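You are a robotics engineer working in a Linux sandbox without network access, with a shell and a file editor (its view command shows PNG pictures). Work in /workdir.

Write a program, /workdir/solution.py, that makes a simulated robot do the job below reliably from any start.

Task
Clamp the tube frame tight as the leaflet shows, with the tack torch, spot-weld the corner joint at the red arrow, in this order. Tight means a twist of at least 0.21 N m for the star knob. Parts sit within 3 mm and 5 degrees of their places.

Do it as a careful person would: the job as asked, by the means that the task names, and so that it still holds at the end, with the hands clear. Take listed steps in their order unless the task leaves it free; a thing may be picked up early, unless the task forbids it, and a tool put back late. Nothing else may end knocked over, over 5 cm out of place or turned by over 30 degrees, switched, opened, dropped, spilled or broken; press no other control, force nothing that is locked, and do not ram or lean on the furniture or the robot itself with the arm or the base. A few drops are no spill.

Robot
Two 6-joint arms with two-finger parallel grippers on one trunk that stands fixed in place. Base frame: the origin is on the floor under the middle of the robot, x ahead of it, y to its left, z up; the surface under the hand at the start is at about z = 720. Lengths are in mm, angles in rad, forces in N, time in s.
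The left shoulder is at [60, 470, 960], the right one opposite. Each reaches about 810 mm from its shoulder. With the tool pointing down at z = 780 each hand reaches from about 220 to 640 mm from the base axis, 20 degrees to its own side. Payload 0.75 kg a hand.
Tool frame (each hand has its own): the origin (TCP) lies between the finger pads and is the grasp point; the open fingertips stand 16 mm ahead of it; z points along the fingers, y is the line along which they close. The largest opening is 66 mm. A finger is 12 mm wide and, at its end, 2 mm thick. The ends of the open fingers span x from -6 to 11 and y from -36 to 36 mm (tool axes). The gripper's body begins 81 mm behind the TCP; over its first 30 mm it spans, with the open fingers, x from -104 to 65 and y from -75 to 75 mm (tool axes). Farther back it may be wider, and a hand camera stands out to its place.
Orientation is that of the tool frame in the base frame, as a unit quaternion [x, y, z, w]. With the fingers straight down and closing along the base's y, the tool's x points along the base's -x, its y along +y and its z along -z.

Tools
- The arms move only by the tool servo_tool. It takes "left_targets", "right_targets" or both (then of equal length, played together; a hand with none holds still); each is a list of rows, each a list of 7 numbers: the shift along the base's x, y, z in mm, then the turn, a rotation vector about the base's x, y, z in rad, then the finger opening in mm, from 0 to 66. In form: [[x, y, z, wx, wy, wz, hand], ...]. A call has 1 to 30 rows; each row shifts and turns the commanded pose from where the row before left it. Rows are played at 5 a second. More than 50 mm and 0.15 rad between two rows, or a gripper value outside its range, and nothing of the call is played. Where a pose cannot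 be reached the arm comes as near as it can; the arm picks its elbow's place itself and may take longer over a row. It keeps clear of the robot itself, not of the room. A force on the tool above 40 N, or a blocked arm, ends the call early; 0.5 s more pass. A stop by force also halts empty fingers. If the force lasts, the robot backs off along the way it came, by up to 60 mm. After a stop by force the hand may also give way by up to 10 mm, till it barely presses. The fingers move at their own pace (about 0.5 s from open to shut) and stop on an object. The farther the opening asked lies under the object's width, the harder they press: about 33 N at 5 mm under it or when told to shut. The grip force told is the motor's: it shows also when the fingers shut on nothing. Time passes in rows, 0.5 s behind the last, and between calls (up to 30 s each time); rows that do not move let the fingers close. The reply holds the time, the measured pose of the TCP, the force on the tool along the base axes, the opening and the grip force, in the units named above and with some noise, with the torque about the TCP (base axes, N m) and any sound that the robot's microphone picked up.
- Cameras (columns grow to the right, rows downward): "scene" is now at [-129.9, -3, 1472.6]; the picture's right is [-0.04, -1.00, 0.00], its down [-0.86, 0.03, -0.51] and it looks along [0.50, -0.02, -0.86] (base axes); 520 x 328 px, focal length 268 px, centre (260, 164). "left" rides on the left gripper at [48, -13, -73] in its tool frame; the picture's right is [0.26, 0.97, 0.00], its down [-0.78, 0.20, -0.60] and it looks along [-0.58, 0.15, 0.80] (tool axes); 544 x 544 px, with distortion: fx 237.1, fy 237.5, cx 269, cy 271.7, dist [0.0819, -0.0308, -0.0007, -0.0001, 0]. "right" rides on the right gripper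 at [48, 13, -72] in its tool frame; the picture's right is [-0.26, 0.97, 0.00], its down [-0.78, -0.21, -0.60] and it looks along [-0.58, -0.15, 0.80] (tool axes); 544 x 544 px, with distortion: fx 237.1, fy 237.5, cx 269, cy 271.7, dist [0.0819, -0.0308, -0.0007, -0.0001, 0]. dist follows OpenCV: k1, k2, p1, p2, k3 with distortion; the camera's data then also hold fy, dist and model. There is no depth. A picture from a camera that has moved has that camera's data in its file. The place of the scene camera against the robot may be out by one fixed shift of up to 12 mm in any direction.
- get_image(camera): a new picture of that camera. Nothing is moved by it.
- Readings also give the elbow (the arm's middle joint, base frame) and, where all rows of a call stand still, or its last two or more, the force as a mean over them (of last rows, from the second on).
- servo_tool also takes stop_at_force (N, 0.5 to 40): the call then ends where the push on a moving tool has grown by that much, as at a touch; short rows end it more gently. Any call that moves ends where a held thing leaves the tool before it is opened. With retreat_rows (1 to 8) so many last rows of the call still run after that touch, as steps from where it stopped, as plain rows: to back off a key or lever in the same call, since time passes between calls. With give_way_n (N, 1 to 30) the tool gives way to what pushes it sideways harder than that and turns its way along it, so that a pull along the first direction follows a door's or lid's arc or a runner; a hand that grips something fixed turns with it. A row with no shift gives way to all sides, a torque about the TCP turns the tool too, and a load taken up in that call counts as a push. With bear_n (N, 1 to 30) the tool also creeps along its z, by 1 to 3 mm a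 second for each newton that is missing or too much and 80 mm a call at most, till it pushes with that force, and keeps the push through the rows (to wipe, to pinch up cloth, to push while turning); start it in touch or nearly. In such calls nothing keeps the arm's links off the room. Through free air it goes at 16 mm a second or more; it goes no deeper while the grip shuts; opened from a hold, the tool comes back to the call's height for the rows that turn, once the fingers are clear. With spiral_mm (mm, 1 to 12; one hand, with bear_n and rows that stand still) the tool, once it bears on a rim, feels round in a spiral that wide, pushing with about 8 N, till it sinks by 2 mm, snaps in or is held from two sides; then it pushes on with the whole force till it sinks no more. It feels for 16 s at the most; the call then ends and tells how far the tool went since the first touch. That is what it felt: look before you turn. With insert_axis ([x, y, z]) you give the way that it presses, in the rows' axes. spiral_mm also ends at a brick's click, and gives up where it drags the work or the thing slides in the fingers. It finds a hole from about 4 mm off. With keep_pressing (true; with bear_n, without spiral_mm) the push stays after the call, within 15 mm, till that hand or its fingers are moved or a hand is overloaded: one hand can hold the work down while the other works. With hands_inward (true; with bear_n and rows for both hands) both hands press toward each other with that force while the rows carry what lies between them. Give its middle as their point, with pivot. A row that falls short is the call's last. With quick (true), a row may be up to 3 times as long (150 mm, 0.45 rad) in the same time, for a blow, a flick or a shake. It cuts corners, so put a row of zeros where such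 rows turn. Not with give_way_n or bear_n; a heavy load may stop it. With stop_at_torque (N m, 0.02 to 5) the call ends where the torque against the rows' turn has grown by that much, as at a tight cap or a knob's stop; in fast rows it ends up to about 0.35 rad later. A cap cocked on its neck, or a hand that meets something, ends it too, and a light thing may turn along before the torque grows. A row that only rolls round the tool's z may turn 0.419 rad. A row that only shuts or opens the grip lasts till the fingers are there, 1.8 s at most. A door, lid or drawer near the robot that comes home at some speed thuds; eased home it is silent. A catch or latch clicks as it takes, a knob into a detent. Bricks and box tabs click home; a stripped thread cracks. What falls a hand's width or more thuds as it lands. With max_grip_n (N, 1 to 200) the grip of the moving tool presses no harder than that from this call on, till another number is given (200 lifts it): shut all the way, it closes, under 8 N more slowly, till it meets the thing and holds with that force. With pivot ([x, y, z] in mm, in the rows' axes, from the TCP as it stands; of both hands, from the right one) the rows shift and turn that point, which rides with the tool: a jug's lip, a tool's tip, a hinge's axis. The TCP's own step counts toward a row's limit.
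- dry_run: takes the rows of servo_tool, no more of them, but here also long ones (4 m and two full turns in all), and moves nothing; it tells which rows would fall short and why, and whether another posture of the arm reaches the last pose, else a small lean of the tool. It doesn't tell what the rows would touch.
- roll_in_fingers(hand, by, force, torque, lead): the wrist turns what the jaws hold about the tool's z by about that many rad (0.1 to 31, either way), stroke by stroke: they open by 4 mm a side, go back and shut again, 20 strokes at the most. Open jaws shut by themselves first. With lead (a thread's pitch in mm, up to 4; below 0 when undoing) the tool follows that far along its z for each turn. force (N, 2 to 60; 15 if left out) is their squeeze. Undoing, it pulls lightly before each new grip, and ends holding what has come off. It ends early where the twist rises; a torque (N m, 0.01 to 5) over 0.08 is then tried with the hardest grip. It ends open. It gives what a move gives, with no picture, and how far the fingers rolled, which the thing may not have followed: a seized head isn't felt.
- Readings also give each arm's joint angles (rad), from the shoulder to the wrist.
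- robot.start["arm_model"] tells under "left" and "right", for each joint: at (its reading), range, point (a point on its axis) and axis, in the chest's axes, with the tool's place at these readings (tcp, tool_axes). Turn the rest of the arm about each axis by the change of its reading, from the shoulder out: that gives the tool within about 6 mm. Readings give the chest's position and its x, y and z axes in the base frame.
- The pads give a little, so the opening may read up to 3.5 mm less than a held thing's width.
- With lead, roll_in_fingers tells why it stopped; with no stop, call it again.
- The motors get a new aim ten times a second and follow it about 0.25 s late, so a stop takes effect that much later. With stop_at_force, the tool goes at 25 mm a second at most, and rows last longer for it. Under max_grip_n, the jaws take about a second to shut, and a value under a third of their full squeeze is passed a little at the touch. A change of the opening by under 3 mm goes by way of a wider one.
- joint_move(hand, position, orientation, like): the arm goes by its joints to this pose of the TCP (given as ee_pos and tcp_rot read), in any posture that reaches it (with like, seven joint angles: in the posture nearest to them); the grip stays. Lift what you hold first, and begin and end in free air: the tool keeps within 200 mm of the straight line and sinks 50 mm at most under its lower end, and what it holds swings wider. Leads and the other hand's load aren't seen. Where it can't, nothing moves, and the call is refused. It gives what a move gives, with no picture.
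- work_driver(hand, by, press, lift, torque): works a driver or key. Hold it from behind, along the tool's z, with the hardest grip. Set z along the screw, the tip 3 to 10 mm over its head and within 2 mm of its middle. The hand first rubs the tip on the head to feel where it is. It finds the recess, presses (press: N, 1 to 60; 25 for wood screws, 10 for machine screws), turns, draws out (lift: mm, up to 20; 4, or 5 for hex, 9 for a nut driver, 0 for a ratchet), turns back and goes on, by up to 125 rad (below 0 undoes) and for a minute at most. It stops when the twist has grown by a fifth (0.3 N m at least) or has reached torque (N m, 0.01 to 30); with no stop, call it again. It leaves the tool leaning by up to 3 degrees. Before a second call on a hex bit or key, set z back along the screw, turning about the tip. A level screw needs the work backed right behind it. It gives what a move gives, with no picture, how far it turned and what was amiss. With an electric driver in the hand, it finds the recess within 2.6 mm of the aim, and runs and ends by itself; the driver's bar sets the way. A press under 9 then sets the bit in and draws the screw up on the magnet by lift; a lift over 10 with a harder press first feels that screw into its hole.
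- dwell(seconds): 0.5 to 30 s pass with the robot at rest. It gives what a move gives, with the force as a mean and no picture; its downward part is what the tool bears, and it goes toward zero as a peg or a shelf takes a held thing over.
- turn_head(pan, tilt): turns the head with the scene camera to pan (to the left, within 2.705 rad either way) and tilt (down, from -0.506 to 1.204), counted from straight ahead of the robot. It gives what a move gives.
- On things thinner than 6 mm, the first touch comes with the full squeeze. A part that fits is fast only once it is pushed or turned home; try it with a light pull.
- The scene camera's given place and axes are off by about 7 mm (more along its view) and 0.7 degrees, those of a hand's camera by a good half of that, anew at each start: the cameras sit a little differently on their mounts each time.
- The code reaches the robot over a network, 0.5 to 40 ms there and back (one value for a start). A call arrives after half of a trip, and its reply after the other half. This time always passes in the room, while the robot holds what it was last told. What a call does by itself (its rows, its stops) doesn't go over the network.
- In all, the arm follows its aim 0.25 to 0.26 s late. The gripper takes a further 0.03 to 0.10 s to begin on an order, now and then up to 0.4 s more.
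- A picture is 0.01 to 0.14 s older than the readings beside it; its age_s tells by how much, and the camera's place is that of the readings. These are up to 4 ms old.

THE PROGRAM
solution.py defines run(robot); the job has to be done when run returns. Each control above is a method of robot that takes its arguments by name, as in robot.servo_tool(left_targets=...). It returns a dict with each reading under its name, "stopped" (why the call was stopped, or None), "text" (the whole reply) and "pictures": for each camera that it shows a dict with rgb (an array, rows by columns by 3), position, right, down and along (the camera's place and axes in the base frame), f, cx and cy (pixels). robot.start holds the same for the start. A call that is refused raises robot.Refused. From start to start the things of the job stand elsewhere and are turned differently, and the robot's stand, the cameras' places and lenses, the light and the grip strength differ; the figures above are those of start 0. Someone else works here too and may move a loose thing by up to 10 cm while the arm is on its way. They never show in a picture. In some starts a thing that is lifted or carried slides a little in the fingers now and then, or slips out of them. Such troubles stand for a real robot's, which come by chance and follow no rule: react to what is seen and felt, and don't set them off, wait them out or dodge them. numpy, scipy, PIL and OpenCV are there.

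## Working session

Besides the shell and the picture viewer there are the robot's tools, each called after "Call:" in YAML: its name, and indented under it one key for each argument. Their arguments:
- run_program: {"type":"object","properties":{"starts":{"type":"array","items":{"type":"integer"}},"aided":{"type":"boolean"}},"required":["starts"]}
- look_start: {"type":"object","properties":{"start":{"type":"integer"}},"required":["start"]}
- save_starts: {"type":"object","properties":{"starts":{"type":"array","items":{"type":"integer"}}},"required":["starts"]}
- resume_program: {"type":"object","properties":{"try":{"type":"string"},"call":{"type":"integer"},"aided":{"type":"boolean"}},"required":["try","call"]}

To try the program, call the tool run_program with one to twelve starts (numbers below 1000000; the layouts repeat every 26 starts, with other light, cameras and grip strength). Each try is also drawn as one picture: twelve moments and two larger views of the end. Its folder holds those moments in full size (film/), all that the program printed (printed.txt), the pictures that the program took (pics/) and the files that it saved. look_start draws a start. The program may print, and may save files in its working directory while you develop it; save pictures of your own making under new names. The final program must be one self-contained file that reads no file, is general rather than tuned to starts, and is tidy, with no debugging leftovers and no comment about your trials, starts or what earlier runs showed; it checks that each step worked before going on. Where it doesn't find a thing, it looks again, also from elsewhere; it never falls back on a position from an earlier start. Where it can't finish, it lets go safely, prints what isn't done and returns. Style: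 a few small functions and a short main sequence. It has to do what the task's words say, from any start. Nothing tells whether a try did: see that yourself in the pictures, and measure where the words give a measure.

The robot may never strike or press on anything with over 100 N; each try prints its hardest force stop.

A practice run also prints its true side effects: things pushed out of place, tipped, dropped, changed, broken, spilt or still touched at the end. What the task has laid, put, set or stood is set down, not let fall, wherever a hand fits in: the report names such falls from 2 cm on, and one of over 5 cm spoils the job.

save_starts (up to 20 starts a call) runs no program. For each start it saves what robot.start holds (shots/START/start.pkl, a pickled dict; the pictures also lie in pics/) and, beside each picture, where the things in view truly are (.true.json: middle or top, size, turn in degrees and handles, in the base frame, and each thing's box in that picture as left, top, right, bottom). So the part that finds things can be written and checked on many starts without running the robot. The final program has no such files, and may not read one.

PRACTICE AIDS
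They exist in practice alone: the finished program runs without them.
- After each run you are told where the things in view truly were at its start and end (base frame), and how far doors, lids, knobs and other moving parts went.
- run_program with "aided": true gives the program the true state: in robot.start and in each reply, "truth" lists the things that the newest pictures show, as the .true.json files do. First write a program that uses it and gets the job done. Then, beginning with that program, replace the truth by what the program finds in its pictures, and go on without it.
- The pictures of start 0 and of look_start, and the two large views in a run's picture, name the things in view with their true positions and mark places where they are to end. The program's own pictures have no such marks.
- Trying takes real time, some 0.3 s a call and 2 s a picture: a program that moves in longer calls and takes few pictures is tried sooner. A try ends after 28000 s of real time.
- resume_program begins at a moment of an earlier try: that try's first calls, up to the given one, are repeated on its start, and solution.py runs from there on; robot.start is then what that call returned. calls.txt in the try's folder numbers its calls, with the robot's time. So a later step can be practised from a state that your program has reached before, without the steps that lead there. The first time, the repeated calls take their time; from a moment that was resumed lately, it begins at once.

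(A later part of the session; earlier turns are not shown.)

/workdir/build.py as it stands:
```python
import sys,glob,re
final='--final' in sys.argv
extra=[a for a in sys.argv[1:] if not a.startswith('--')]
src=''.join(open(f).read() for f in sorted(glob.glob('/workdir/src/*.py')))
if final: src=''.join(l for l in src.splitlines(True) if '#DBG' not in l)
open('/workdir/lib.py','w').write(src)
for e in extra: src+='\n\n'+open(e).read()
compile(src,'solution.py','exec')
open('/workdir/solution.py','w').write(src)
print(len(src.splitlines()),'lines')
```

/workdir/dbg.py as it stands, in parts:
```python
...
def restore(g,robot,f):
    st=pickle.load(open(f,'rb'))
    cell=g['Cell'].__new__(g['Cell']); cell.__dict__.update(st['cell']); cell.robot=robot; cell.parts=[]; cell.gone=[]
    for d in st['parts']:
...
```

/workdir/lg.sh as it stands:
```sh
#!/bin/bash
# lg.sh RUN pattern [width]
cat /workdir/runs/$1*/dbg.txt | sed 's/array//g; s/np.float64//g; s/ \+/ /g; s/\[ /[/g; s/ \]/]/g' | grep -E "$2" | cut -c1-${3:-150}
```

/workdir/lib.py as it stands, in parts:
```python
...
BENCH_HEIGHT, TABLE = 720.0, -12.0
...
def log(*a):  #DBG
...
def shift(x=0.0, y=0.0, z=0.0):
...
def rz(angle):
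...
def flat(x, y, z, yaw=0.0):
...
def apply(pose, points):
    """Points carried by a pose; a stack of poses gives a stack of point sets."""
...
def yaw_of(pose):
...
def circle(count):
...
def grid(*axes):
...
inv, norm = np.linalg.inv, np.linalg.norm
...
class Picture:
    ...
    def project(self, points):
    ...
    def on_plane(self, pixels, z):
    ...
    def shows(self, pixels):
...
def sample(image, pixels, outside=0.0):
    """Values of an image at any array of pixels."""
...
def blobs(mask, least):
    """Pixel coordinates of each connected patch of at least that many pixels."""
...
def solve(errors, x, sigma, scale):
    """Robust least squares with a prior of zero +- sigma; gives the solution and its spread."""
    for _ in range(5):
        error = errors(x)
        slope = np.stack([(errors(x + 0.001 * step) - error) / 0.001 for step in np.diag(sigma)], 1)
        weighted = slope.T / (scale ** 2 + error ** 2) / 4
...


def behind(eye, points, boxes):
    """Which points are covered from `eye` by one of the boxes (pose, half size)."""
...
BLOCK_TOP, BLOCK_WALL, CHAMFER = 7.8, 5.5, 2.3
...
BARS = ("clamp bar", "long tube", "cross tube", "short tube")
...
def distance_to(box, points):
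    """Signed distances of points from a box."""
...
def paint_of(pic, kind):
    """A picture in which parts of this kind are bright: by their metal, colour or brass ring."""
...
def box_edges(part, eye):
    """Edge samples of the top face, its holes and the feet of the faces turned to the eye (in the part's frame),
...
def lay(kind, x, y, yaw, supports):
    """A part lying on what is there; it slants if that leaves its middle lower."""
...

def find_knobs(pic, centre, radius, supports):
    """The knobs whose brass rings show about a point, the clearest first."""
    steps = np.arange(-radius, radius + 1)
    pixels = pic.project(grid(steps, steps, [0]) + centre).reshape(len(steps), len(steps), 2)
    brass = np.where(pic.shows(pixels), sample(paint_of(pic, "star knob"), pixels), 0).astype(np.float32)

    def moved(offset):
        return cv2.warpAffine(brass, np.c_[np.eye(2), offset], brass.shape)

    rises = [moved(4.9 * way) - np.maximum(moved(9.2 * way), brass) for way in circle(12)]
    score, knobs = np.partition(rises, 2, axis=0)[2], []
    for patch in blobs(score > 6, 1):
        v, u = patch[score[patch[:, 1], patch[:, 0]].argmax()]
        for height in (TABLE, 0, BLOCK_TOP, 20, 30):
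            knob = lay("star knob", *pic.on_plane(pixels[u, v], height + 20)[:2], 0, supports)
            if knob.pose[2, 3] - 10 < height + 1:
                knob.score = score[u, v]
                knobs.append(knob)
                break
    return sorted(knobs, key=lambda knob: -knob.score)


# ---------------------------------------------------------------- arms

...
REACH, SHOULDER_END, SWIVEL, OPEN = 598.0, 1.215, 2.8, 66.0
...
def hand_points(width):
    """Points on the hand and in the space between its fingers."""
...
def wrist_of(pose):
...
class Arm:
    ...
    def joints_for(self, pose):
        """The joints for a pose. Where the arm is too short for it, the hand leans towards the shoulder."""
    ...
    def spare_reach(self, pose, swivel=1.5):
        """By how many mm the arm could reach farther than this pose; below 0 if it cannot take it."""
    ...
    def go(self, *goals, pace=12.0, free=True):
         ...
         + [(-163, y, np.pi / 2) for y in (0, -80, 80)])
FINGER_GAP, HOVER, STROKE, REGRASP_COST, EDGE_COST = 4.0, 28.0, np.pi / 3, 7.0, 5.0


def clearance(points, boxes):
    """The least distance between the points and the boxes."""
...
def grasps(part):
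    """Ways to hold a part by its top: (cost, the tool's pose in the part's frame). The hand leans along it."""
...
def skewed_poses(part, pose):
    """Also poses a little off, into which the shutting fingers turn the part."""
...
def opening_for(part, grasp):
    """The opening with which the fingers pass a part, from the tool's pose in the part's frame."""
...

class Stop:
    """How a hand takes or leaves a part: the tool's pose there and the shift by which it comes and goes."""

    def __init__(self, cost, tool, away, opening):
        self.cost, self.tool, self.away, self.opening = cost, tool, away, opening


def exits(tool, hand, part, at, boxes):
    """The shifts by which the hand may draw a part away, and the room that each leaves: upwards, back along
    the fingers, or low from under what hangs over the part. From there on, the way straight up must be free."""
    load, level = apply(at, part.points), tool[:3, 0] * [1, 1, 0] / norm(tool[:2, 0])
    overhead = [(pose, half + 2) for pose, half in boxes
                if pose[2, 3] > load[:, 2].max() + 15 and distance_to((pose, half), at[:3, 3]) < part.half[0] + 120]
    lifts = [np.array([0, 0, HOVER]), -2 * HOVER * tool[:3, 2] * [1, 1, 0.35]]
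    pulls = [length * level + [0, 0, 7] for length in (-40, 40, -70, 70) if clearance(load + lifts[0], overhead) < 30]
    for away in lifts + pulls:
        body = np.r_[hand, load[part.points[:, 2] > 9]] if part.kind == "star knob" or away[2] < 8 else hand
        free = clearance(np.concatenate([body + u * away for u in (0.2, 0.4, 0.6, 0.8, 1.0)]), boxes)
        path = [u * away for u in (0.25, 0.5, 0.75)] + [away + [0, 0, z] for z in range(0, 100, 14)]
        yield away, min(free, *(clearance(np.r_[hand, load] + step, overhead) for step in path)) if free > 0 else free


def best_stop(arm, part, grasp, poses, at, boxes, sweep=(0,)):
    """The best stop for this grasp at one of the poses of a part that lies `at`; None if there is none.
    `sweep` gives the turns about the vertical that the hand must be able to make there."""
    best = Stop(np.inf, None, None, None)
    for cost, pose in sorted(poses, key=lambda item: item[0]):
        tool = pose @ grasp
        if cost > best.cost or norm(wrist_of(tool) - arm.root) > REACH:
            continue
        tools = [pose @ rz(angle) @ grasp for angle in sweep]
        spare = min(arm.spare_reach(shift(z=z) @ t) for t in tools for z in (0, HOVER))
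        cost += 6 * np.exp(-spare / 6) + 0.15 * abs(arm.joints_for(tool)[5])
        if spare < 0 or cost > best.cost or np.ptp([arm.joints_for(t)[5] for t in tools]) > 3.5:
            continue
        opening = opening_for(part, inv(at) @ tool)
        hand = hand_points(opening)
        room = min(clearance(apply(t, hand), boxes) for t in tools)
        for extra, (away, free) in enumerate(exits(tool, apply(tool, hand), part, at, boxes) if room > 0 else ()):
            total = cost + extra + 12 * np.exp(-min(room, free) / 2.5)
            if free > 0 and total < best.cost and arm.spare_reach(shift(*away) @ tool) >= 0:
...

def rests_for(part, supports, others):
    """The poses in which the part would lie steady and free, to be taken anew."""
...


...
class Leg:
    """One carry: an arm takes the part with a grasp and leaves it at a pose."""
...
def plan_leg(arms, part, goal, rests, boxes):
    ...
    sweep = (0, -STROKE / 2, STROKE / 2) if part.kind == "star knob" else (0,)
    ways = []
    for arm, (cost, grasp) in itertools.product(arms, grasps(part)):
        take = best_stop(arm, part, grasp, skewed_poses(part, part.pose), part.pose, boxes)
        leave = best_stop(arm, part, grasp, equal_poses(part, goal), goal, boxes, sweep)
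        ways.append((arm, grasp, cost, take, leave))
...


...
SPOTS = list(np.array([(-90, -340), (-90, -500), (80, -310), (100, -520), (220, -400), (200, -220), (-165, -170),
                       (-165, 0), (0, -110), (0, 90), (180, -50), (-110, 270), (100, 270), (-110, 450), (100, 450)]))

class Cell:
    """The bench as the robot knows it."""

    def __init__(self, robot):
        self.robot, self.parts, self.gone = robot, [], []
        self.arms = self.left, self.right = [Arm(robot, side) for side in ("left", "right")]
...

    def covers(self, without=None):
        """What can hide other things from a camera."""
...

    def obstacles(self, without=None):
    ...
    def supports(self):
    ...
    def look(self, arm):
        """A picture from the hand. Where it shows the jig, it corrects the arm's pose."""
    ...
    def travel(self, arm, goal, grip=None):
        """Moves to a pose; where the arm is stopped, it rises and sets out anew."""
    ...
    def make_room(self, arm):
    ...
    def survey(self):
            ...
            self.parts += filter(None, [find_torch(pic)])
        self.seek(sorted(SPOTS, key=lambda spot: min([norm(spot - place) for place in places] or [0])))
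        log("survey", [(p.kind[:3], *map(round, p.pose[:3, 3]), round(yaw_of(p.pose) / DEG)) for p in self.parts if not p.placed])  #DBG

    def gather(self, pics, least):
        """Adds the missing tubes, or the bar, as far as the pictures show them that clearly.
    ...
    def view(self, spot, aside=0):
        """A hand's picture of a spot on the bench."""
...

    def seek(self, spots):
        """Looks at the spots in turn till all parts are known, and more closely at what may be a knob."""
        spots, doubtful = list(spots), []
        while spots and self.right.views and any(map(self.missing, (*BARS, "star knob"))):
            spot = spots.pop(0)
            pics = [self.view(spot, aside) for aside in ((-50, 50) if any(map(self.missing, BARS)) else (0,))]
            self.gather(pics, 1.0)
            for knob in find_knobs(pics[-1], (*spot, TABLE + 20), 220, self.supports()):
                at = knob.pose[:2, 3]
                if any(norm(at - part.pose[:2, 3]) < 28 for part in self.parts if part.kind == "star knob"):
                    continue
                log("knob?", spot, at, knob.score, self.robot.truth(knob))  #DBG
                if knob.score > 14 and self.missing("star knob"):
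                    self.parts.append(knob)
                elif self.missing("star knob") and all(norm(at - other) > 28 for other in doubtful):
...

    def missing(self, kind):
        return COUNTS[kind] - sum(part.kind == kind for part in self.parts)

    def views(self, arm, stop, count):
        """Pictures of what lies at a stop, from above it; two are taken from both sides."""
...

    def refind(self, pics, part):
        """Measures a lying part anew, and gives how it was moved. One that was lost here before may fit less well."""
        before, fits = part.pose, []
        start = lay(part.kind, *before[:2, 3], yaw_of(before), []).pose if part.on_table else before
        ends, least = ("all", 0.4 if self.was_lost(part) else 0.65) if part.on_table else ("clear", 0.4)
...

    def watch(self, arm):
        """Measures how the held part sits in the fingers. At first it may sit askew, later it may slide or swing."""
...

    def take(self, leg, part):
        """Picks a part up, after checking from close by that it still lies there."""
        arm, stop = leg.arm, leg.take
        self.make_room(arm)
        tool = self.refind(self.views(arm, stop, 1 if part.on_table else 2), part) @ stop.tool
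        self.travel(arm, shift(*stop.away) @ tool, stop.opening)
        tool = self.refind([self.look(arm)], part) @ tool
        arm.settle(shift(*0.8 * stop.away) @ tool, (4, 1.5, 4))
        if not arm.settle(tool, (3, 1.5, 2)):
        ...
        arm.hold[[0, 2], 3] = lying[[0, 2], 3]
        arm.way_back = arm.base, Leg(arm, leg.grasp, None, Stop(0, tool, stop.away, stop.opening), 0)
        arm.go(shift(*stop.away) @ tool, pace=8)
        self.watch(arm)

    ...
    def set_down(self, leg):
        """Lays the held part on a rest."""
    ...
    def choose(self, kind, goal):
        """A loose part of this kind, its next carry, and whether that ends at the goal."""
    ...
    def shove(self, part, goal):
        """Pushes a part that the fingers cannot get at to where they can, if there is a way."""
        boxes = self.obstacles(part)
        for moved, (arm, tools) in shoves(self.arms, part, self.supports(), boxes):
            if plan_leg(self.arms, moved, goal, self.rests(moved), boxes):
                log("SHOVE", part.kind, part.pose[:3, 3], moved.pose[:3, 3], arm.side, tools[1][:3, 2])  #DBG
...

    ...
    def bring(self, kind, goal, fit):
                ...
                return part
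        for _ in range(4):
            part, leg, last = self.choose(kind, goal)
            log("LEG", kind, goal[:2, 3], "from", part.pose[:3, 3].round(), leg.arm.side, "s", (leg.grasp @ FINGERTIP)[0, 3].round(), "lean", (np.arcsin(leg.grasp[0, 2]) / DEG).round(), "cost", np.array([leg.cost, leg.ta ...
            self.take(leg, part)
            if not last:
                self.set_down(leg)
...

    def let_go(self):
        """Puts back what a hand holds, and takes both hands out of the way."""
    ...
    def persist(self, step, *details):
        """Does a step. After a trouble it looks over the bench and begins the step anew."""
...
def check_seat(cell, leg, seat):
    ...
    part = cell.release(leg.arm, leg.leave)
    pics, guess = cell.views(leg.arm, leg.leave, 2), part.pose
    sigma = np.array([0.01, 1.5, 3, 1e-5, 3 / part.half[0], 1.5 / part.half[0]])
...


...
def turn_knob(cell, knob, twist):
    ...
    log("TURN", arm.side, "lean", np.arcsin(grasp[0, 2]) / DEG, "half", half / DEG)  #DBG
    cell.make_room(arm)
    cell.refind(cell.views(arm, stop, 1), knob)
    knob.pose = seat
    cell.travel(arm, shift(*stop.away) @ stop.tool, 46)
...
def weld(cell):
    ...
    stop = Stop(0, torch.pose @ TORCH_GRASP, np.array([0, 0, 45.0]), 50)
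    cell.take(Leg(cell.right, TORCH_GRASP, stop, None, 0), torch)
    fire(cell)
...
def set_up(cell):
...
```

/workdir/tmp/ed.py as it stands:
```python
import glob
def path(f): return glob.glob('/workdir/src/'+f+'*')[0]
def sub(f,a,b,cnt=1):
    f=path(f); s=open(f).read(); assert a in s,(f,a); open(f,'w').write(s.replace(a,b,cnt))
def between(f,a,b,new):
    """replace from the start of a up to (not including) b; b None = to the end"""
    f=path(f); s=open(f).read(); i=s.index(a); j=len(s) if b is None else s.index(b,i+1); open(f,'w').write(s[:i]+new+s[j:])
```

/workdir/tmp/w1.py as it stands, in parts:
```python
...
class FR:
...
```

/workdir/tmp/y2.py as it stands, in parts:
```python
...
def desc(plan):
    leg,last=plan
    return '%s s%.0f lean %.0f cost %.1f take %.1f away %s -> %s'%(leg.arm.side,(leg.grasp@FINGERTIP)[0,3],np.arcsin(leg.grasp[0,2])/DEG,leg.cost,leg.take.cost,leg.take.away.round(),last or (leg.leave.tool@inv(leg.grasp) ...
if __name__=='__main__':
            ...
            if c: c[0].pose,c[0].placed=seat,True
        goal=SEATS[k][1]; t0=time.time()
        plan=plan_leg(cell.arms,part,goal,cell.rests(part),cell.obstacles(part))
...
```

```bash
cd /workdir/tmp; python3 - <<'E'
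from ed import *
between('e','class Stop:','def rests_for','''class Stop:
    """How a hand takes or leaves a part: the tool's pose there, the shift by which it comes and goes,
    and, if need be, the one by which it first pulls the part from under something."""

    def __init__(self, cost, tool, away, opening, pull=None):
        self.cost, self.tool, self.away, self.opening, self.pull = cost, tool, away, opening, pull


def overhead_of(at, boxes):
    """The boxes that stand high near a pose, with a margin."""
    return [(pose, half + 2) for pose, half in boxes
            if pose[2, 3] > at[2, 3] + 30 and distance_to((pose, half), at[:3, 3]) < 160]


def room_along(points, way, boxes, overhead):
    """The room that points have among the boxes on that way, and from there straight up past those overhead."""
    swept = [points + u * way for u in (0.25, 0.5, 0.75, 1)]
    rising = [clearance(swept[-1] + [0, 0, z], overhead) for z in range(0, 100, 14) if overhead]
    return min([clearance(np.concatenate(swept), boxes), *rising])


def pulls_for(part, boxes):
    """Where a part cannot be lifted freely, the low shifts after which it can; the shortest first."""
    load, overhead = apply(part.pose, part.points), overhead_of(part.pose, boxes)
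    pulls = [np.r_[length * way, 7] for length in (25, 40, 60) for way in circle(8)]
    blocked = room_along(load, UP, overhead, overhead) < 8
    return [pull for pull in pulls if blocked and room_along(load, pull, boxes, overhead) > 5][:8]


def stops_at(arm, tool, part, at, boxes, pulls):
    """The ways to come to a tool's pose, from above or along the fingers, and to go off with the part:
    each with its added cost and the room that it leaves."""
    opening, overhead = opening_for(part, inv(at) @ tool), overhead_of(at, boxes)
    hand, load = apply(tool, hand_points(opening)), apply(at, part.points)
    for extra, away in enumerate((UP, -2 * HOVER * tool[:3, 2] * [1, 1, 0.35])):
        room = room_along(hand, away, boxes, overhead) if arm.spare_reach(shift(*away) @ tool) >= 0 else -1
        yield Stop(extra, tool, away, opening), min(room, room_along(load, away, overhead, overhead))
        for pull in pulls if room > 0 else ():
            if arm.spare_reach(shift(*pull) @ tool) >= 0:
                yield Stop(extra + 1.5, tool, away, opening, pull), min(room, room_along(hand, pull, boxes, overhead))


def best_stop(arm, part, grasp, poses, at, boxes, sweep=(0,), pulls=()):
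    """The best stop for this grasp at one of the poses of a part that lies `at`; None if there is none.
    `sweep` gives the turns about the vertical that the hand must be able to make there."""
    best = Stop(np.inf, None, None, None)
    for cost, pose in sorted(poses, key=lambda item: item[0]):
        tool = pose @ grasp
        if cost > best.cost or norm(wrist_of(tool) - arm.root) > REACH:
            continue
        tools = [pose @ rz(angle) @ grasp for angle in sweep]
        spare = min(arm.spare_reach(shift(z=z) @ t) for t in tools for z in (0, HOVER))
        cost += 6 * np.exp(-spare / 6) + 0.15 * abs(arm.joints_for(tool)[5])
        if spare < 0 or cost > best.cost or np.ptp([arm.joints_for(t)[5] for t in tools]) > 3.5:
            continue
        hand = hand_points(opening_for(part, inv(at) @ tool))
        room = min(clearance(apply(t, hand), boxes) for t in tools)
        for stop, free in stops_at(arm, tool, part, at, boxes, pulls) if room > 0 else ():
            stop.cost += cost + 12 * np.exp(-min(room, free) / 2.5)
            if free > 0 and stop.cost < best.cost:
                best = stop
            if free >= min(room, 8):
                break
    return best if best.cost < np.inf else None


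''')
sub('e',"FINGER_GAP, HOVER, STROKE, REGRASP_COST, EDGE_COST = 4.0, 28.0, np.pi / 3, 7.0, 5.0\n","FINGER_GAP, HOVER, STROKE, REGRASP_COST, EDGE_COST = 4.0, 28.0, np.pi / 3, 7.0, 5.0\nUP = np.array([0, 0, HOVER])\n")
sub('e','''    ways = []
    for arm, (cost, grasp) in itertools.product(arms, grasps(part)):
        take = best_stop(arm, part, grasp, skewed_poses(part, part.pose), part.pose, boxes)
''','''    ways, pulls = [], pulls_for(part, boxes)
    for arm, (cost, grasp) in itertools.product(arms, grasps(part)):
        take = best_stop(arm, part, grasp, skewed_poses(part, part.pose), part.pose, boxes, pulls=pulls)
''')
sub('f','''        arm.way_back = arm.base, Leg(arm, leg.grasp, None, Stop(0, tool, stop.away, stop.opening), 0)
''','''        if stop.pull is not None:
            arm.go(shift(*stop.pull) @ tool, pace=5)
            tool, stop.away = shift(*stop.pull[:2]) @ tool, UP
        arm.way_back = arm.base, Leg(arm, leg.grasp, None, Stop(0, tool, stop.away, stop.opening), 0)
''')
between('f','    def views(self','    def refind','''    def in_sight(self, part, camera):
        """Whether most of a part's edges show to a camera in that pose."""
        edges = apply(part.pose, box_edges(part, apply(inv(part.pose), camera[:3, 3]))[0][:, 0])
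        return behind(camera[:3, 3], edges, overhead_of(part.pose, self.covers(part))).mean() < 0.4

    def views(self, arm, part, stop, count):
        """Pictures of the part at a stop, from above it; two are taken from both sides."""
        axis, pics = (stop.tool @ arm.mount)[:3, 2], []
        for aside in (0, -35, 35, -70, 70) if count == 1 else (-35, 35, -70, 70, 0):
            for back in (-60 * axis + [0, 0, 45], -30 * axis + [0, 0, 60], [0, 0, 80], [0, 0, 30] + stop.away):
                pose = shift(*back) @ stop.tool @ shift(y=aside)
                if len(pics) < count and self.free(arm, pose) and self.in_sight(part, pose @ arm.mount):
                    self.travel(arm, pose, OPEN)
                    pics.append(self.look(arm))
                    break
        if not pics:
            self.travel(arm, shift(*stop.away) @ stop.tool, stop.opening)
        return pics or [self.look(arm)]

''')
sub('f','''        before, fits = part.pose, []
''','''        if not any(self.in_sight(part, pic.pose) for pic in pics):
            return np.eye(4)
        before, fits = part.pose, []
''')
sub('f',"self.views(arm, stop, 1 if part.on_table else 2)","self.views(arm, part, stop, 1 if part.on_table else 2)")
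sub('g',"cell.views(leg.arm, leg.leave, 2)","cell.views(leg.arm, part, leg.leave, 2)")
sub('h',"cell.views(arm, stop, 1)","cell.views(arm, knob, stop, 1)")
between('f','    def seek(self','    def missing','''    def seek(self, spots):
        """Looks at the spots in turn till all parts are known."""
        for spot in spots:
            if not self.right.views or not any(map(self.missing, (*BARS, "star knob"))):
                return
            pics = [self.view(spot, aside) for aside in ((-50, 50) if any(map(self.missing, BARS)) else (0,))]
            self.gather(pics, 1.0)
            for knob in (knob for pic in pics for knob in find_knobs(pic, (*spot, TABLE + 20), 220, self.supports())):
                known = any(norm((knob.pose - part.pose)[:2, 3]) < 28 for part in self.parts if part.kind == "star knob")
                log("knob?", spot, knob.pose[:2, 3], knob.score, self.robot.truth(knob)) if not known else 0  #DBG
                if self.missing("star knob") and not known:
                    self.parts.append(knob)

''')
sub('f','''        self.seek(sorted(SPOTS, key=lambda spot: min([norm(spot - place) for place in places] or [0])))
''','''        self.surveys += 1
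        spots = SPOTS + 30 * circle(7)[3 * self.surveys % 7] * (self.surveys > 2)
        self.seek(sorted(spots, key=lambda spot: min([norm(spot - place) for place in places] or [0])))
''')
sub('f','''        self.robot, self.parts, self.gone = robot, [], []''','''        self.robot, self.parts, self.gone, self.surveys = robot, [], [], 0''')
between('f','SPOTS = ','\n\n\nclass Cell','''SPOTS = np.array([(-90, -340), (-90, -500), (80, -310), (100, -520), (220, -400), (200, -220), (-165, -170), (-70, -290),
                  (-70, -560), (-165, 0), (0, -110), (0, 90), (180, -50), (-110, 270), (100, 270), (-110, 450), (100, 450)])''')
between('c','def find_knobs',None,'''def find_knobs(pic, centre, radius, supports):
    """The knobs whose brass rings and dark holes show about a point, the clearest first."""
    steps = np.arange(-radius, radius + 1)
    pixels = pic.project(grid(steps, steps, [0]) + centre).reshape(len(steps), len(steps), 2)
    brass = np.where(pic.shows(pixels), sample(paint_of(pic, "star knob"), pixels), 0).astype(np.float32)
    grey = sample(pic.grey, pixels)

    def moved(image, offset):
        return cv2.warpAffine(image, np.c_[np.eye(2), offset], image.shape)

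    rises = [moved(brass, 4.9 * way) - np.maximum(moved(brass, 9.2 * way), brass) for way in circle(12)]
    dark = grey < 0.5 * np.median([moved(grey, 9.2 * way) for way in circle(8)], 0)
    score, knobs = np.partition(rises, 2, axis=0)[2] * dark, []
    for patch in blobs(score > 7, 1):
        v, u = patch[score[patch[:, 1], patch[:, 0]].argmax()]
        for height in (TABLE, 0, BLOCK_TOP, 20, 30):
            knob = lay("star knob", *pic.on_plane(pixels[u, v], height + 20)[:2], 0, supports)
            if knob.pose[2, 3] - 10 < height + 1:
                knob.score = score[u, v]
                knobs.append(knob)
                break
    return sorted(knobs, key=lambda knob: -knob.score)
''')
E
cd ..; python3 build.py; sed -i 's/leg.take.away.round(),last/str(leg.take.away.round())+str(None if leg.take.pull is None else leg.take.pull.round())+" skew "+str((untwist(inv(PART.pose)@leg.take.tool@inv(leg.grasp))[3:]\/DEG).round()),last/; s/goal=SEATS\[k\]\[1\]; t0/PART=part; goal=SEATS[k][1]; t0/' tmp/y2.py; (python3 tmp/y2.py 0 1 2 3 4 5 6 7 8 9 10 > tmp/y2a.txt &  python3 tmp/y2.py 11 14 16 17 18 19 20 21 23 24 > tmp/y2b.txt; wait); cat tmp/y2a.txt tmp/y2b.txt | sed 's/ \+/ /g'
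```

```text
1863 lines
0 star knob [ -81. -444.] 120 right s0 lean -28 cost 4.5 take 2.3 away [ -7. -25. 17.]None skew [ -0. -0. 135.] -> True 3s
1 short tube [ -81. -391.] 177 right s-32 lean 12 cost 16.3 take 6.2 away [ 0. 0. 28.]None skew [ -2. -13. 165.] -> [-28. 0. 18.] 13s
2 short tube [ -69. -435.] 87 right s12 lean -28 cost 5.5 take 2.0 away [ 0. 0. 28.][ -0. -40. 7.] skew [ 0. -0. 180.] -> True 7s
3 short tube [ 143. -352.] -103 right s0 lean -10 cost 2.8 take 1.3 away [ 0. 0. 28.]None skew [ 0. 0. 180.] -> True 5s
4 star knob [ -58. -400.] 179 right s0 lean -36 cost 4.9 take 1.3 away [ 1. 33. 16.]None skew [ 0. 0. -90.] -> True 2s
5 star knob [-109. -390.] 38 right s0 lean -10 cost 2.0 take 1.5 away [ 0. 0. 28.]None skew [-0. 0. 60.] -> True 3s
6 star knob [-110. -414.] 170 right s0 lean -28 cost 4.1 take 2.0 away [-15. 22. 17.]None skew [ 0. -0. -45.] -> True 2s
7 star knob [ -61. -405.] -165 right s0 lean -36 cost 5.2 take 1.4 away [-0. 33. 16.]None skew [ 0. -0. -105.] -> True 1s
8 short tube [ -80. -376.] -87 right s-12 lean 0 cost 3.6 take 2.1 away [ 0. 0. 28.][18. 18. 7.] skew [0. 0. 0.] -> True 7s
9 star knob [ -53. -432.] -112 right s0 lean -36 cost 6.4 take 2.8 away [ 5. -33. 16.]None skew [-0. 0. 30.] -> True 1s
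10 short tube [ 185. -363.] 66 right s12 lean 12 cost 8.0 take 5.6 away [ 0. 0. 28.]None skew [ -0. 14. 179.] -> True 4s
11 star knob [ 1. -368.] 30 right s0 lean -20 cost 2.1 take 1.0 away [ 0. 0. 28.]None skew [ 0. 0. 60.] -> True 4s
11 star knob [ -72. -416.] 106 right s0 lean 47 cost 24.5 take 3.6 away [-1. 41. 13.]None skew [ -0. 0. 165.] -> [-58. -50. 30.] 7s
14 star knob [ -60. -453.] 107 right s0 lean -28 cost 3.0 take 0.9 away [ 0. 0. 28.]None skew [ -0. -0. 165.] -> True 2s
16 short tube [ -86. -423.] 26 right s-24 lean 12 cost 15.7 take 9.3 away [ 0. 0. 28.][ -0. -40. 7.] skew [ 9. 1. 15.] -> True 13s
17 short tube [ 126. -349.] 73 right s12 lean -10 cost 5.8 take 4.1 away [ 0. 0. 28.][ 0. 40. 7.] skew [-9. 0. 0.] -> True 5s
18 short tube [ -95. -374.] 70 right s12 lean -10 cost 3.5 take 1.8 away [ 0. 0. 28.][18. 18. 7.] skew [ 0. -0. 0.] -> True 5s
19 star knob [ 52. -365.] 34 right s0 lean -20 cost 1.6 take 0.5 away [ 0. 0. 28.]None skew [-0. 0. 60.] -> True 2s
20 star knob [-117. -427.] -159 right s0 lean -20 cost 2.9 take 2.0 away [-12. -15. 18.]None skew [ 0. 0. 30.] -> True 2s
21 short tube [-132. -378.] -24 right s0 lean 0 cost 2.2 take 0.9 away [ 0. 0. 28.]None skew [0. 0. 0.] -> True 5s
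23 star knob [-126. -417.] -37 right s0 lean 12 cost 2.3 take 1.2 away [ 0. 0. 28.]None skew [-0. 0. 15.] -> True 2s
24 short tube [ 10. -345.] 72 right s0 lean -20 cost 3.9 take 1.6 away [ 0. 0. 28.][18. 18. 7.] skew [-0. 0. -0.] -> True 6s
```

```bash
cd /workdir/tmp; python3 - <<'E'
from ed import *
sub('f','''        """Picks a part up, after checking from close by that it still lies there."""
        arm, stop = leg.arm, leg.take
        self.make_room(arm)
        tool = self.refind(self.views(arm, part, stop, 1 if part.on_table else 2), part) @ stop.tool
        self.travel(arm, shift(*stop.away) @ tool, stop.opening)
        tool = self.refind([self.look(arm)], part) @ tool
''','''        """Picks a part up, after a last look at it."""
        arm, stop = leg.arm, leg.take
        self.travel(arm, shift(*stop.away) @ stop.tool, stop.opening)
        tool = self.refind([self.look(arm)], part) @ stop.tool
''')
sub('f','''    def watch(self, arm):''','''    def inspect(self, arm, part, stop):
        """Checks from close by that a part still lies at a stop, and gives how it was moved."""
        self.make_room(arm)
        return self.refind(self.views(arm, part, stop, 1 if part.on_table or part.placed else 2), part)

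    def watch(self, arm):''')
sub('f','''        for _ in range(4):
            part, leg, last = self.choose(kind, goal)
''','''        for _ in range(5):
            part, leg, last = self.choose(kind, goal)
''')
sub('f','''            self.take(leg, part)
            if not last:''','''            self.inspect(leg.arm, part, leg.take)
            leg.take = stop_to_take(leg.arm, part, leg.grasp, self.obstacles(part))
            log("   take", leg.take and (round(leg.take.cost, 1), leg.take.away, leg.take.pull))  #DBG
            if not leg.take:
                continue
            self.take(leg, part)
            if not last:''')
sub('h','''    cell.make_room(arm)
    cell.refind(cell.views(arm, knob, stop, 1), knob)
''','''    cell.inspect(arm, knob, stop)
''')
sub('i','''    cell.take(Leg(cell.right''','''    stop.tool = cell.inspect(cell.right, torch, stop) @ stop.tool
    cell.take(Leg(cell.right''')
sub('e','''    ways, pulls = [], pulls_for(part, boxes)
    for arm, (cost, grasp) in itertools.product(arms, grasps(part)):
        take = best_stop(arm, part, grasp, skewed_poses(part, part.pose), part.pose, boxes, pulls=pulls)
''','''    ways, pulls = [], pulls_for(part, boxes)
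    for arm, (cost, grasp) in itertools.product(arms, grasps(part)):
        take = stop_to_take(arm, part, grasp, boxes, pulls)
''')
sub('e','''def rests_for(''','''def stop_to_take(arm, part, grasp, boxes, pulls):
    return best_stop(arm, part, grasp, skewed_poses(part, part.pose), part.pose, boxes, pulls=pulls)


def rests_for(''')
sub('f','''            leg.take = stop_to_take(leg.arm, part, leg.grasp, self.obstacles(part))
''','''            boxes = self.obstacles(part)
            leg.take = stop_to_take(leg.arm, part, leg.grasp, boxes, pulls_for(part, boxes))
''')
E
cd ..; grep -n "surveys" dbg.py; sed -i 's/cell.parts=\[\]; cell.gone=\[\]/cell.parts=[]; cell.gone=[]; cell.surveys=2/' dbg.py
cat > exp/n1.py <<'E'
def job(cell):
    set_up(cell)
    torch=next(p for p in cell.parts if p.kind=='tack torch')
    near=[p for p in cell.parts if p is not torch and min(clearance(apply(p.pose,p.points)+[0,0,z],torch.boxes) for z in (0,15,30,45,60,80))<11]
    log('NEAR',[(p.kind,p.pose[:2,3]) for p in near],len(cell.parts))
    def fake(cell,leg):
        leg.leave.tool=flat(-58,0,17.8)@rz(yaw_of(leg.leave.tool@inv(leg.grasp)))@leg.grasp
        cell.set_down(leg)
    try:
        for part in near:
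            others=[p for p in cell.parts if p.kind==part.kind and p is not part and not p.placed]
            for p in others: p.placed=True
            if part.kind=='short tube':
                cell.persist(Cell.bring,'short tube',flat(-35,0,10,np.pi/2),insert_tube)
            else:
                cell.persist(Cell.bring,'star knob',flat(0,-100,47),fake)
            for p in others: p.placed=False
    except Failed as e:
        log('FAILED',e)
    cell.let_go()
E
python3 build.py exp/n1.py
```

```text
1898 lines
```

Call:
run_program:
  starts: [16,11,4,8]
  aided: true

```text
start 16: the program ran to its end; ended at 175 s after 90 calls; force stops 0; side effects: none; picture: runs/055_start16/film.png
truly, at the start (base frame, mm): long tube middle [465.0, 276.0, 730.0], turned 0.0 degrees; long tube middle [417.0, 336.0, 730.0], turned 0.0 degrees; cross tube middle [345.0, 374.0, 730.0], turned -1.0 degrees; cross tube middle [562.0, 406.0, 730.0], turned 3.0 degrees; cross tube middle [362.0, 416.0, 730.0], turned 1.0 degrees; cross tube middle [541.0, 481.0, 730.0], turned -5.0 degrees; short tube middle [281.0, -161.0, 730.0], turned 179.0 degrees; short tube middle [289.0, -230.0, 730.0], turned -91.0 degrees; short tube middle [377.0, -239.0, 730.0], turned 13.0 degrees; short tube middle [329.0, -383.0, 730.0], turned 26.0 degrees; short tube middle [409.0, -184.0, 730.0], turned 11.0 degrees; short tube middle [572.0, -234.0, 730.0], turned -40.0 degrees; clamp bar middle [426.0, 572.0, 725.0], turned 163.0 degrees; star knob middle [315.0, -487.0, 730.0], turned 71.0 degrees; star knob middle [630.0, -162.0, 730.0], turned 101.0 degrees; tack torch middle [447.0, -380.0, 800.0], turned 180.0 degrees
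truly, at the end (base frame, mm): long tube middle [465.0, 276.0, 730.0], turned 0.0 degrees; long tube middle [417.0, 336.0, 730.0], turned 0.0 degrees; cross tube middle [345.0, 374.0, 730.0], turned -1.0 degrees; cross tube middle [562.0, 406.0, 730.0], turned 3.0 degrees; cross tube middle [362.0, 416.0, 730.0], turned 1.0 degrees; cross tube middle [541.0, 481.0, 730.0], turned -5.0 degrees; short tube middle [281.0, -161.0, 730.0], turned 179.0 degrees; short tube middle [289.0, -230.0, 730.0], turned -91.0 degrees; short tube middle [377.0, -239.0, 730.0], turned 13.0 degrees; short tube middle [380.0, 40.0, 742.0], turned 90.0 degrees; short tube middle [409.0, -184.0, 730.0], turned 11.0 degrees; short tube middle [572.0, -234.0, 730.0], turned -40.0 degrees; clamp bar middle [426.0, 572.0, 725.0], turned 163.0 degrees; star knob middle [315.0, -487.0, 730.0], turned 71.0 degrees; star knob middle [630.0, -162.0, 730.0], turned 101.0 degrees; tack torch middle [447.0, -380.0, 800.0], turned 180.0 degrees
real 148 s

start 11: the program ran to its end; ended at 188 s after 91 calls; force stops 0; side effects: none; picture: runs/055_start11/film.png
truly, at the start (base frame, mm): long tube middle [515.0, 222.0, 730.0], turned 179.0 degrees; long tube middle [439.0, 288.0, 730.0], turned -1.0 degrees; cross tube middle [329.0, 325.0, 730.0], turned 0.0 degrees; cross tube middle [575.0, 329.0, 730.0], turned -1.0 degrees; cross tube middle [346.0, 384.0, 730.0], turned 4.0 degrees; cross tube middle [594.0, 385.0, 730.0], turned 2.0 degrees; short tube middle [310.0, -250.0, 730.0], turned 135.0 degrees; short tube middle [308.0, -362.0, 730.0], turned -170.0 degrees; short tube middle [416.0, -245.0, 730.0], turned 3.0 degrees; short tube middle [417.0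, -306.0, 730.0], turned -10.0 degrees; short tube middle [610.0, -105.0, 730.0], turned -3.0 degrees; short tube middle [586.0, -219.0, 730.0], turned 100.0 degrees; clamp bar middle [470.0, 476.0, 725.0], turned 7.0 degrees; star knob middle [416.0, -378.0, 730.0], turned 30.0 degrees; star knob middle [343.0, -426.0, 730.0], turned 106.0 degrees; tack torch middle [447.0, -430.0, 800.0], turned 180.0 degrees
truly, at the end (base frame, mm): long tube middle [515.0, 222.0, 730.0], turned 179.0 degrees; long tube middle [439.0, 288.0, 730.0], turned -1.0 degrees; cross tube middle [329.0, 325.0, 730.0], turned 0.0 degrees; cross tube middle [575.0, 329.0, 730.0], turned -1.0 degrees; cross tube middle [346.0, 384.0, 730.0], turned 4.0 degrees; cross tube middle [594.0, 385.0, 730.0], turned 2.0 degrees; short tube middle [310.0, -250.0, 730.0], turned 135.0 degrees; short tube middle [308.0, -362.0, 730.0], turned -170.0 degrees; short tube middle [416.0, -245.0, 730.0], turned 3.0 degrees; short tube middle [417.0, -306.0, 730.0], turned -10.0 degrees; short tube middle [610.0, -105.0, 730.0], turned -3.0 degrees; short tube middle [586.0, -219.0, 730.0], turned 100.0 degrees; clamp bar middle [470.0, 476.0, 725.0], turned 7.0 degrees; star knob middle [416.0, -378.0, 730.0], turned 30.0 degrees; star knob middle [359.0, -4.0, 750.0], turned 136.0 degrees; tack torch middle [448.0, -430.0, 800.0], turned 180.0 degrees
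real 162 s

start 4: the program ran to its end; ended at 152 s after 79 calls; force stops 0; side effects: none; picture: runs/055_start4/film.png
truly, at the start (base frame, mm): long tube middle [507.0, 211.0, 730.0], turned 177.0 degrees; long tube middle [446.0, 259.0, 730.0], turned -1.0 degrees; cross tube middle [239.0, 291.0, 730.0], turned 92.0 degrees; cross tube middle [507.0, 326.0, 730.0], turned 1.0 degrees; cross tube middle [359.0, 390.0, 730.0], turned 10.0 degrees; cross tube middle [566.0, 403.0, 730.0], turned 6.0 degrees; short tube middle [287.0, -213.0, 730.0], turned 0.0 degrees; short tube middle [394.0, -343.0, 730.0], turned 10.0 degrees; short tube middle [415.0, -225.0, 730.0], turned 24.0 degrees; short tube middle [359.0, -290.0, 730.0], turned 12.0 degrees; short tube middle [658.0, -126.0, 730.0], turned -22.0 degrees; short tube middle [524.0, -323.0, 730.0], turned 73.0 degrees; clamp bar middle [510.0, 515.0, 725.0], turned 16.0 degrees; star knob middle [357.0, -410.0, 730.0], turned 179.0 degrees; tack torch middle [447.0, -430.0, 800.0], turned 180.0 degrees; frame jig middle [415.0, -10.0, 746.0], turned -90.0 degrees
truly, at the end (base frame, mm): long tube middle [507.0, 211.0, 730.0], turned 177.0 degrees; long tube middle [446.0, 259.0, 730.0], turned -1.0 degrees; cross tube middle [239.0, 291.0, 730.0], turned 92.0 degrees; cross tube middle [507.0, 326.0, 730.0], turned 1.0 degrees; cross tube middle [359.0, 390.0, 730.0], turned 10.0 degrees; cross tube middle [566.0, 403.0, 730.0], turned 6.0 degrees; short tube middle [287.0, -213.0, 730.0], turned 0.0 degrees; short tube middle [394.0, -343.0, 730.0], turned 10.0 degrees; short tube middle [415.0, -225.0, 730.0], turned 24.0 degrees; short tube middle [359.0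, -290.0, 730.0], turned 12.0 degrees; short tube middle [658.0, -126.0, 730.0], turned -22.0 degrees; short tube middle [524.0, -323.0, 730.0], turned 73.0 degrees; clamp bar middle [510.0, 515.0, 725.0], turned 16.0 degrees; star knob middle [358.0, -10.0, 750.0], turned 29.0 degrees; star knob middle [612.0, -512.0, 730.0], turned -161.0 degrees; tack torch middle [447.0, -430.0, 800.0], turned 180.0 degrees
real 125 s

start 8: the program ran to its end; ended at 169 s after 85 calls; force stops 0; side effects: none; picture: runs/055_start8/film.png
truly, at the start (base frame, mm): long tube middle [499.0, 199.0, 730.0], turned 2.0 degrees; long tube middle [415.0, 284.0, 730.0], turned -2.0 degrees; cross tube middle [359.0, 330.0, 730.0], turned 2.0 degrees; cross tube middle [535.0, 325.0, 730.0], turned 0.0 degrees; cross tube middle [332.0, 388.0, 730.0], turned 7.0 degrees; cross tube middle [553.0, 372.0, 730.0], turned -8.0 degrees; short tube middle [260.0, -243.0, 730.0], turned -106.0 degrees; short tube middle [335.0, -386.0, 730.0], turned -87.0 degrees; short tube middle [408.0, -219.0, 730.0], turned 1.0 degrees; short tube middle [446.0, -307.0, 730.0], turned -78.0 degrees; short tube middle [607.0, -155.0, 730.0], turned 4.0 degrees; short tube middle [591.0, -358.0, 730.0], turned 11.0 degrees; clamp bar middle [434.0, 451.0, 725.0], turned 5.0 degrees; star knob middle [346.0, -289.0, 730.0], turned 18.0 degrees; star knob middle [451.0, -510.0, 730.0], turned -155.0 degrees; tack torch middle [447.0, -430.0, 800.0], turned 180.0 degrees
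truly, at the end (base frame, mm): long tube middle [499.0, 199.0, 730.0], turned 2.0 degrees; long tube middle [415.0, 284.0, 730.0], turned -2.0 degrees; cross tube middle [359.0, 330.0, 730.0], turned 2.0 degrees; cross tube middle [535.0, 325.0, 730.0], turned 0.0 degrees; cross tube middle [332.0, 388.0, 730.0], turned 7.0 degrees; cross tube middle [553.0, 372.0, 730.0], turned -8.0 degrees; short tube middle [260.0, -243.0, 730.0], turned -106.0 degrees; short tube middle [380.0, -11.0, 742.0], turned 90.0 degrees; short tube middle [408.0, -219.0, 730.0], turned 1.0 degrees; short tube middle [446.0, -307.0, 730.0], turned -78.0 degrees; short tube middle [607.0, -155.0, 730.0], turned 4.0 degrees; short tube middle [591.0, -358.0, 730.0], turned 11.0 degrees; clamp bar middle [434.0, 451.0, 725.0], turned 5.0 degrees; star knob middle [346.0, -289.0, 730.0], turned 18.0 degrees; star knob middle [451.0, -510.0, 730.0], turned -155.0 degrees; tack torch middle [447.0, -430.0, 800.0], turned 180.0 degrees
real 141 s
```

```bash
cd /workdir; for s in 16 11 4 8; do ./lg.sh 055_start$s "NEAR|LEG|take|gripped|FAIL|tight|cut|AGAIN|knob\?" 170; done; python3 build.py
```

```text
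[52 107s] knob? [-90. -340.] [-100. -526.] 57.65513 T-err [-0. 1. 0.] yaw -71.0 tilt 0/0.0
[62 121s] knob? [200. -220.] [215. -202.] 25.957653 T-err [0. -0. 0.] yaw 79.0 tilt 0/0.0
[62 121s] NEAR [('short tube', ([-85.87, -421.8]))] 16
[62 121s] LEG short tube [-35. 0.] from [-86. -422. -2.] right s -32.0 lean 12.0 cost [8.67 5.21 1.2] True
[64 135s] take ((5.3), ([0., 0., 28.]), ([-0., -40., 7.]))
[69 140s] gripped 19.5 [-1.89 -0.45 -0.05] 33.5
[72 145s] tight travel 8.785101259914654 18
[52 104s] knob? [-90. -340.] [-73. -414.] 11.699245 T-err [-1. 2. 0.] yaw 74.0 tilt 0/0.0
[52 104s] knob? [-90. -340.] [-2. -367.] 10.773125 T-err [-3. 1. 0.] yaw -30.0 tilt 0/0.0
[52 104s] NEAR [('star knob', ([-73., -414.]))] 16
[52 104s] LEG star knob [0. -100.] from [-73. -414. -2.] right s 0.0 lean -36.0 cost [13.64 10.1 0.2] True
[54 117s] take None
[54 117s] LEG star knob [0. -100.] from [-73. -415. -2.] right s 0.0 lean 55.0 cost [26.53 4.3 0.61] [-65. -125. 17.8]
[57 137s] take ((3.5), ([11.87, -44.31, 11.24]), None)
[63 144s] gripped 29.7 [2.79 0.81 1.33] 23.0
[65 147s] tight travel 0.1429613659830693 15.393581351104153
[72 159s] LEG star knob [0. -100.] from [-65. -125. 18.] right s 0.0 lean -10.0 cost [0.37 0.24 0.04] True
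[76 167s] take ((0.3), ([0., 0., 28.]), None)
[81 173s] gripped 31.7 [-0.1 0.11 0.23] 22.8
[52 105s] knob? [-90. -340.] [-59. -399.] 29.497292 T-err [-1. 1. 0.] yaw 1.0 tilt 0/0.0
[60 117s] knob? [220. -400.] [196. -499.] 39.42952 T-err [-1. 3. 0.] yaw -19.0 tilt 0/0.0
[60 117s] NEAR [('star knob', ([-59., -399.]))] 16
[60 117s] LEG star knob [0. -100.] from [-59. -399. -2.] right s 0.0 lean -36.0 cost [5.09 1.54 0.21] True
[62 124s] take ((1.6), ([8.52, 31.79, 15.86]), None)
[67 130s] gripped 30.5 [0.59 0.63 0.07] 32.6
[52 105s] knob? [-90. -340.] [-69. -279.] 26.857449 T-err [0. 0. 0.] yaw -18.0 tilt 0/0.0
[58 114s] knob? [100. -520.] [36. -500.] 60.097176 T-err [-0. 0. 0.] yaw -25.0 tilt 0/0.0
[58 114s] NEAR [('short tube', ([-78.63, -375.22]))] 16
[58 114s] LEG short tube [-35. 0.] from [-79. -375. -2.] right s -12.0 lean 0.0 cost [3.58 2.14 1.18] True
[60 128s] take ((2.1), ([0., 0., 28.]), ([17.68, 17.68, 7.]))
[65 134s] gripped 18.7 [-0.76 2.25 0.07] 32.7
[68 137s] tight travel 12.277100018459237 14.359099280007413
1876 lines
```

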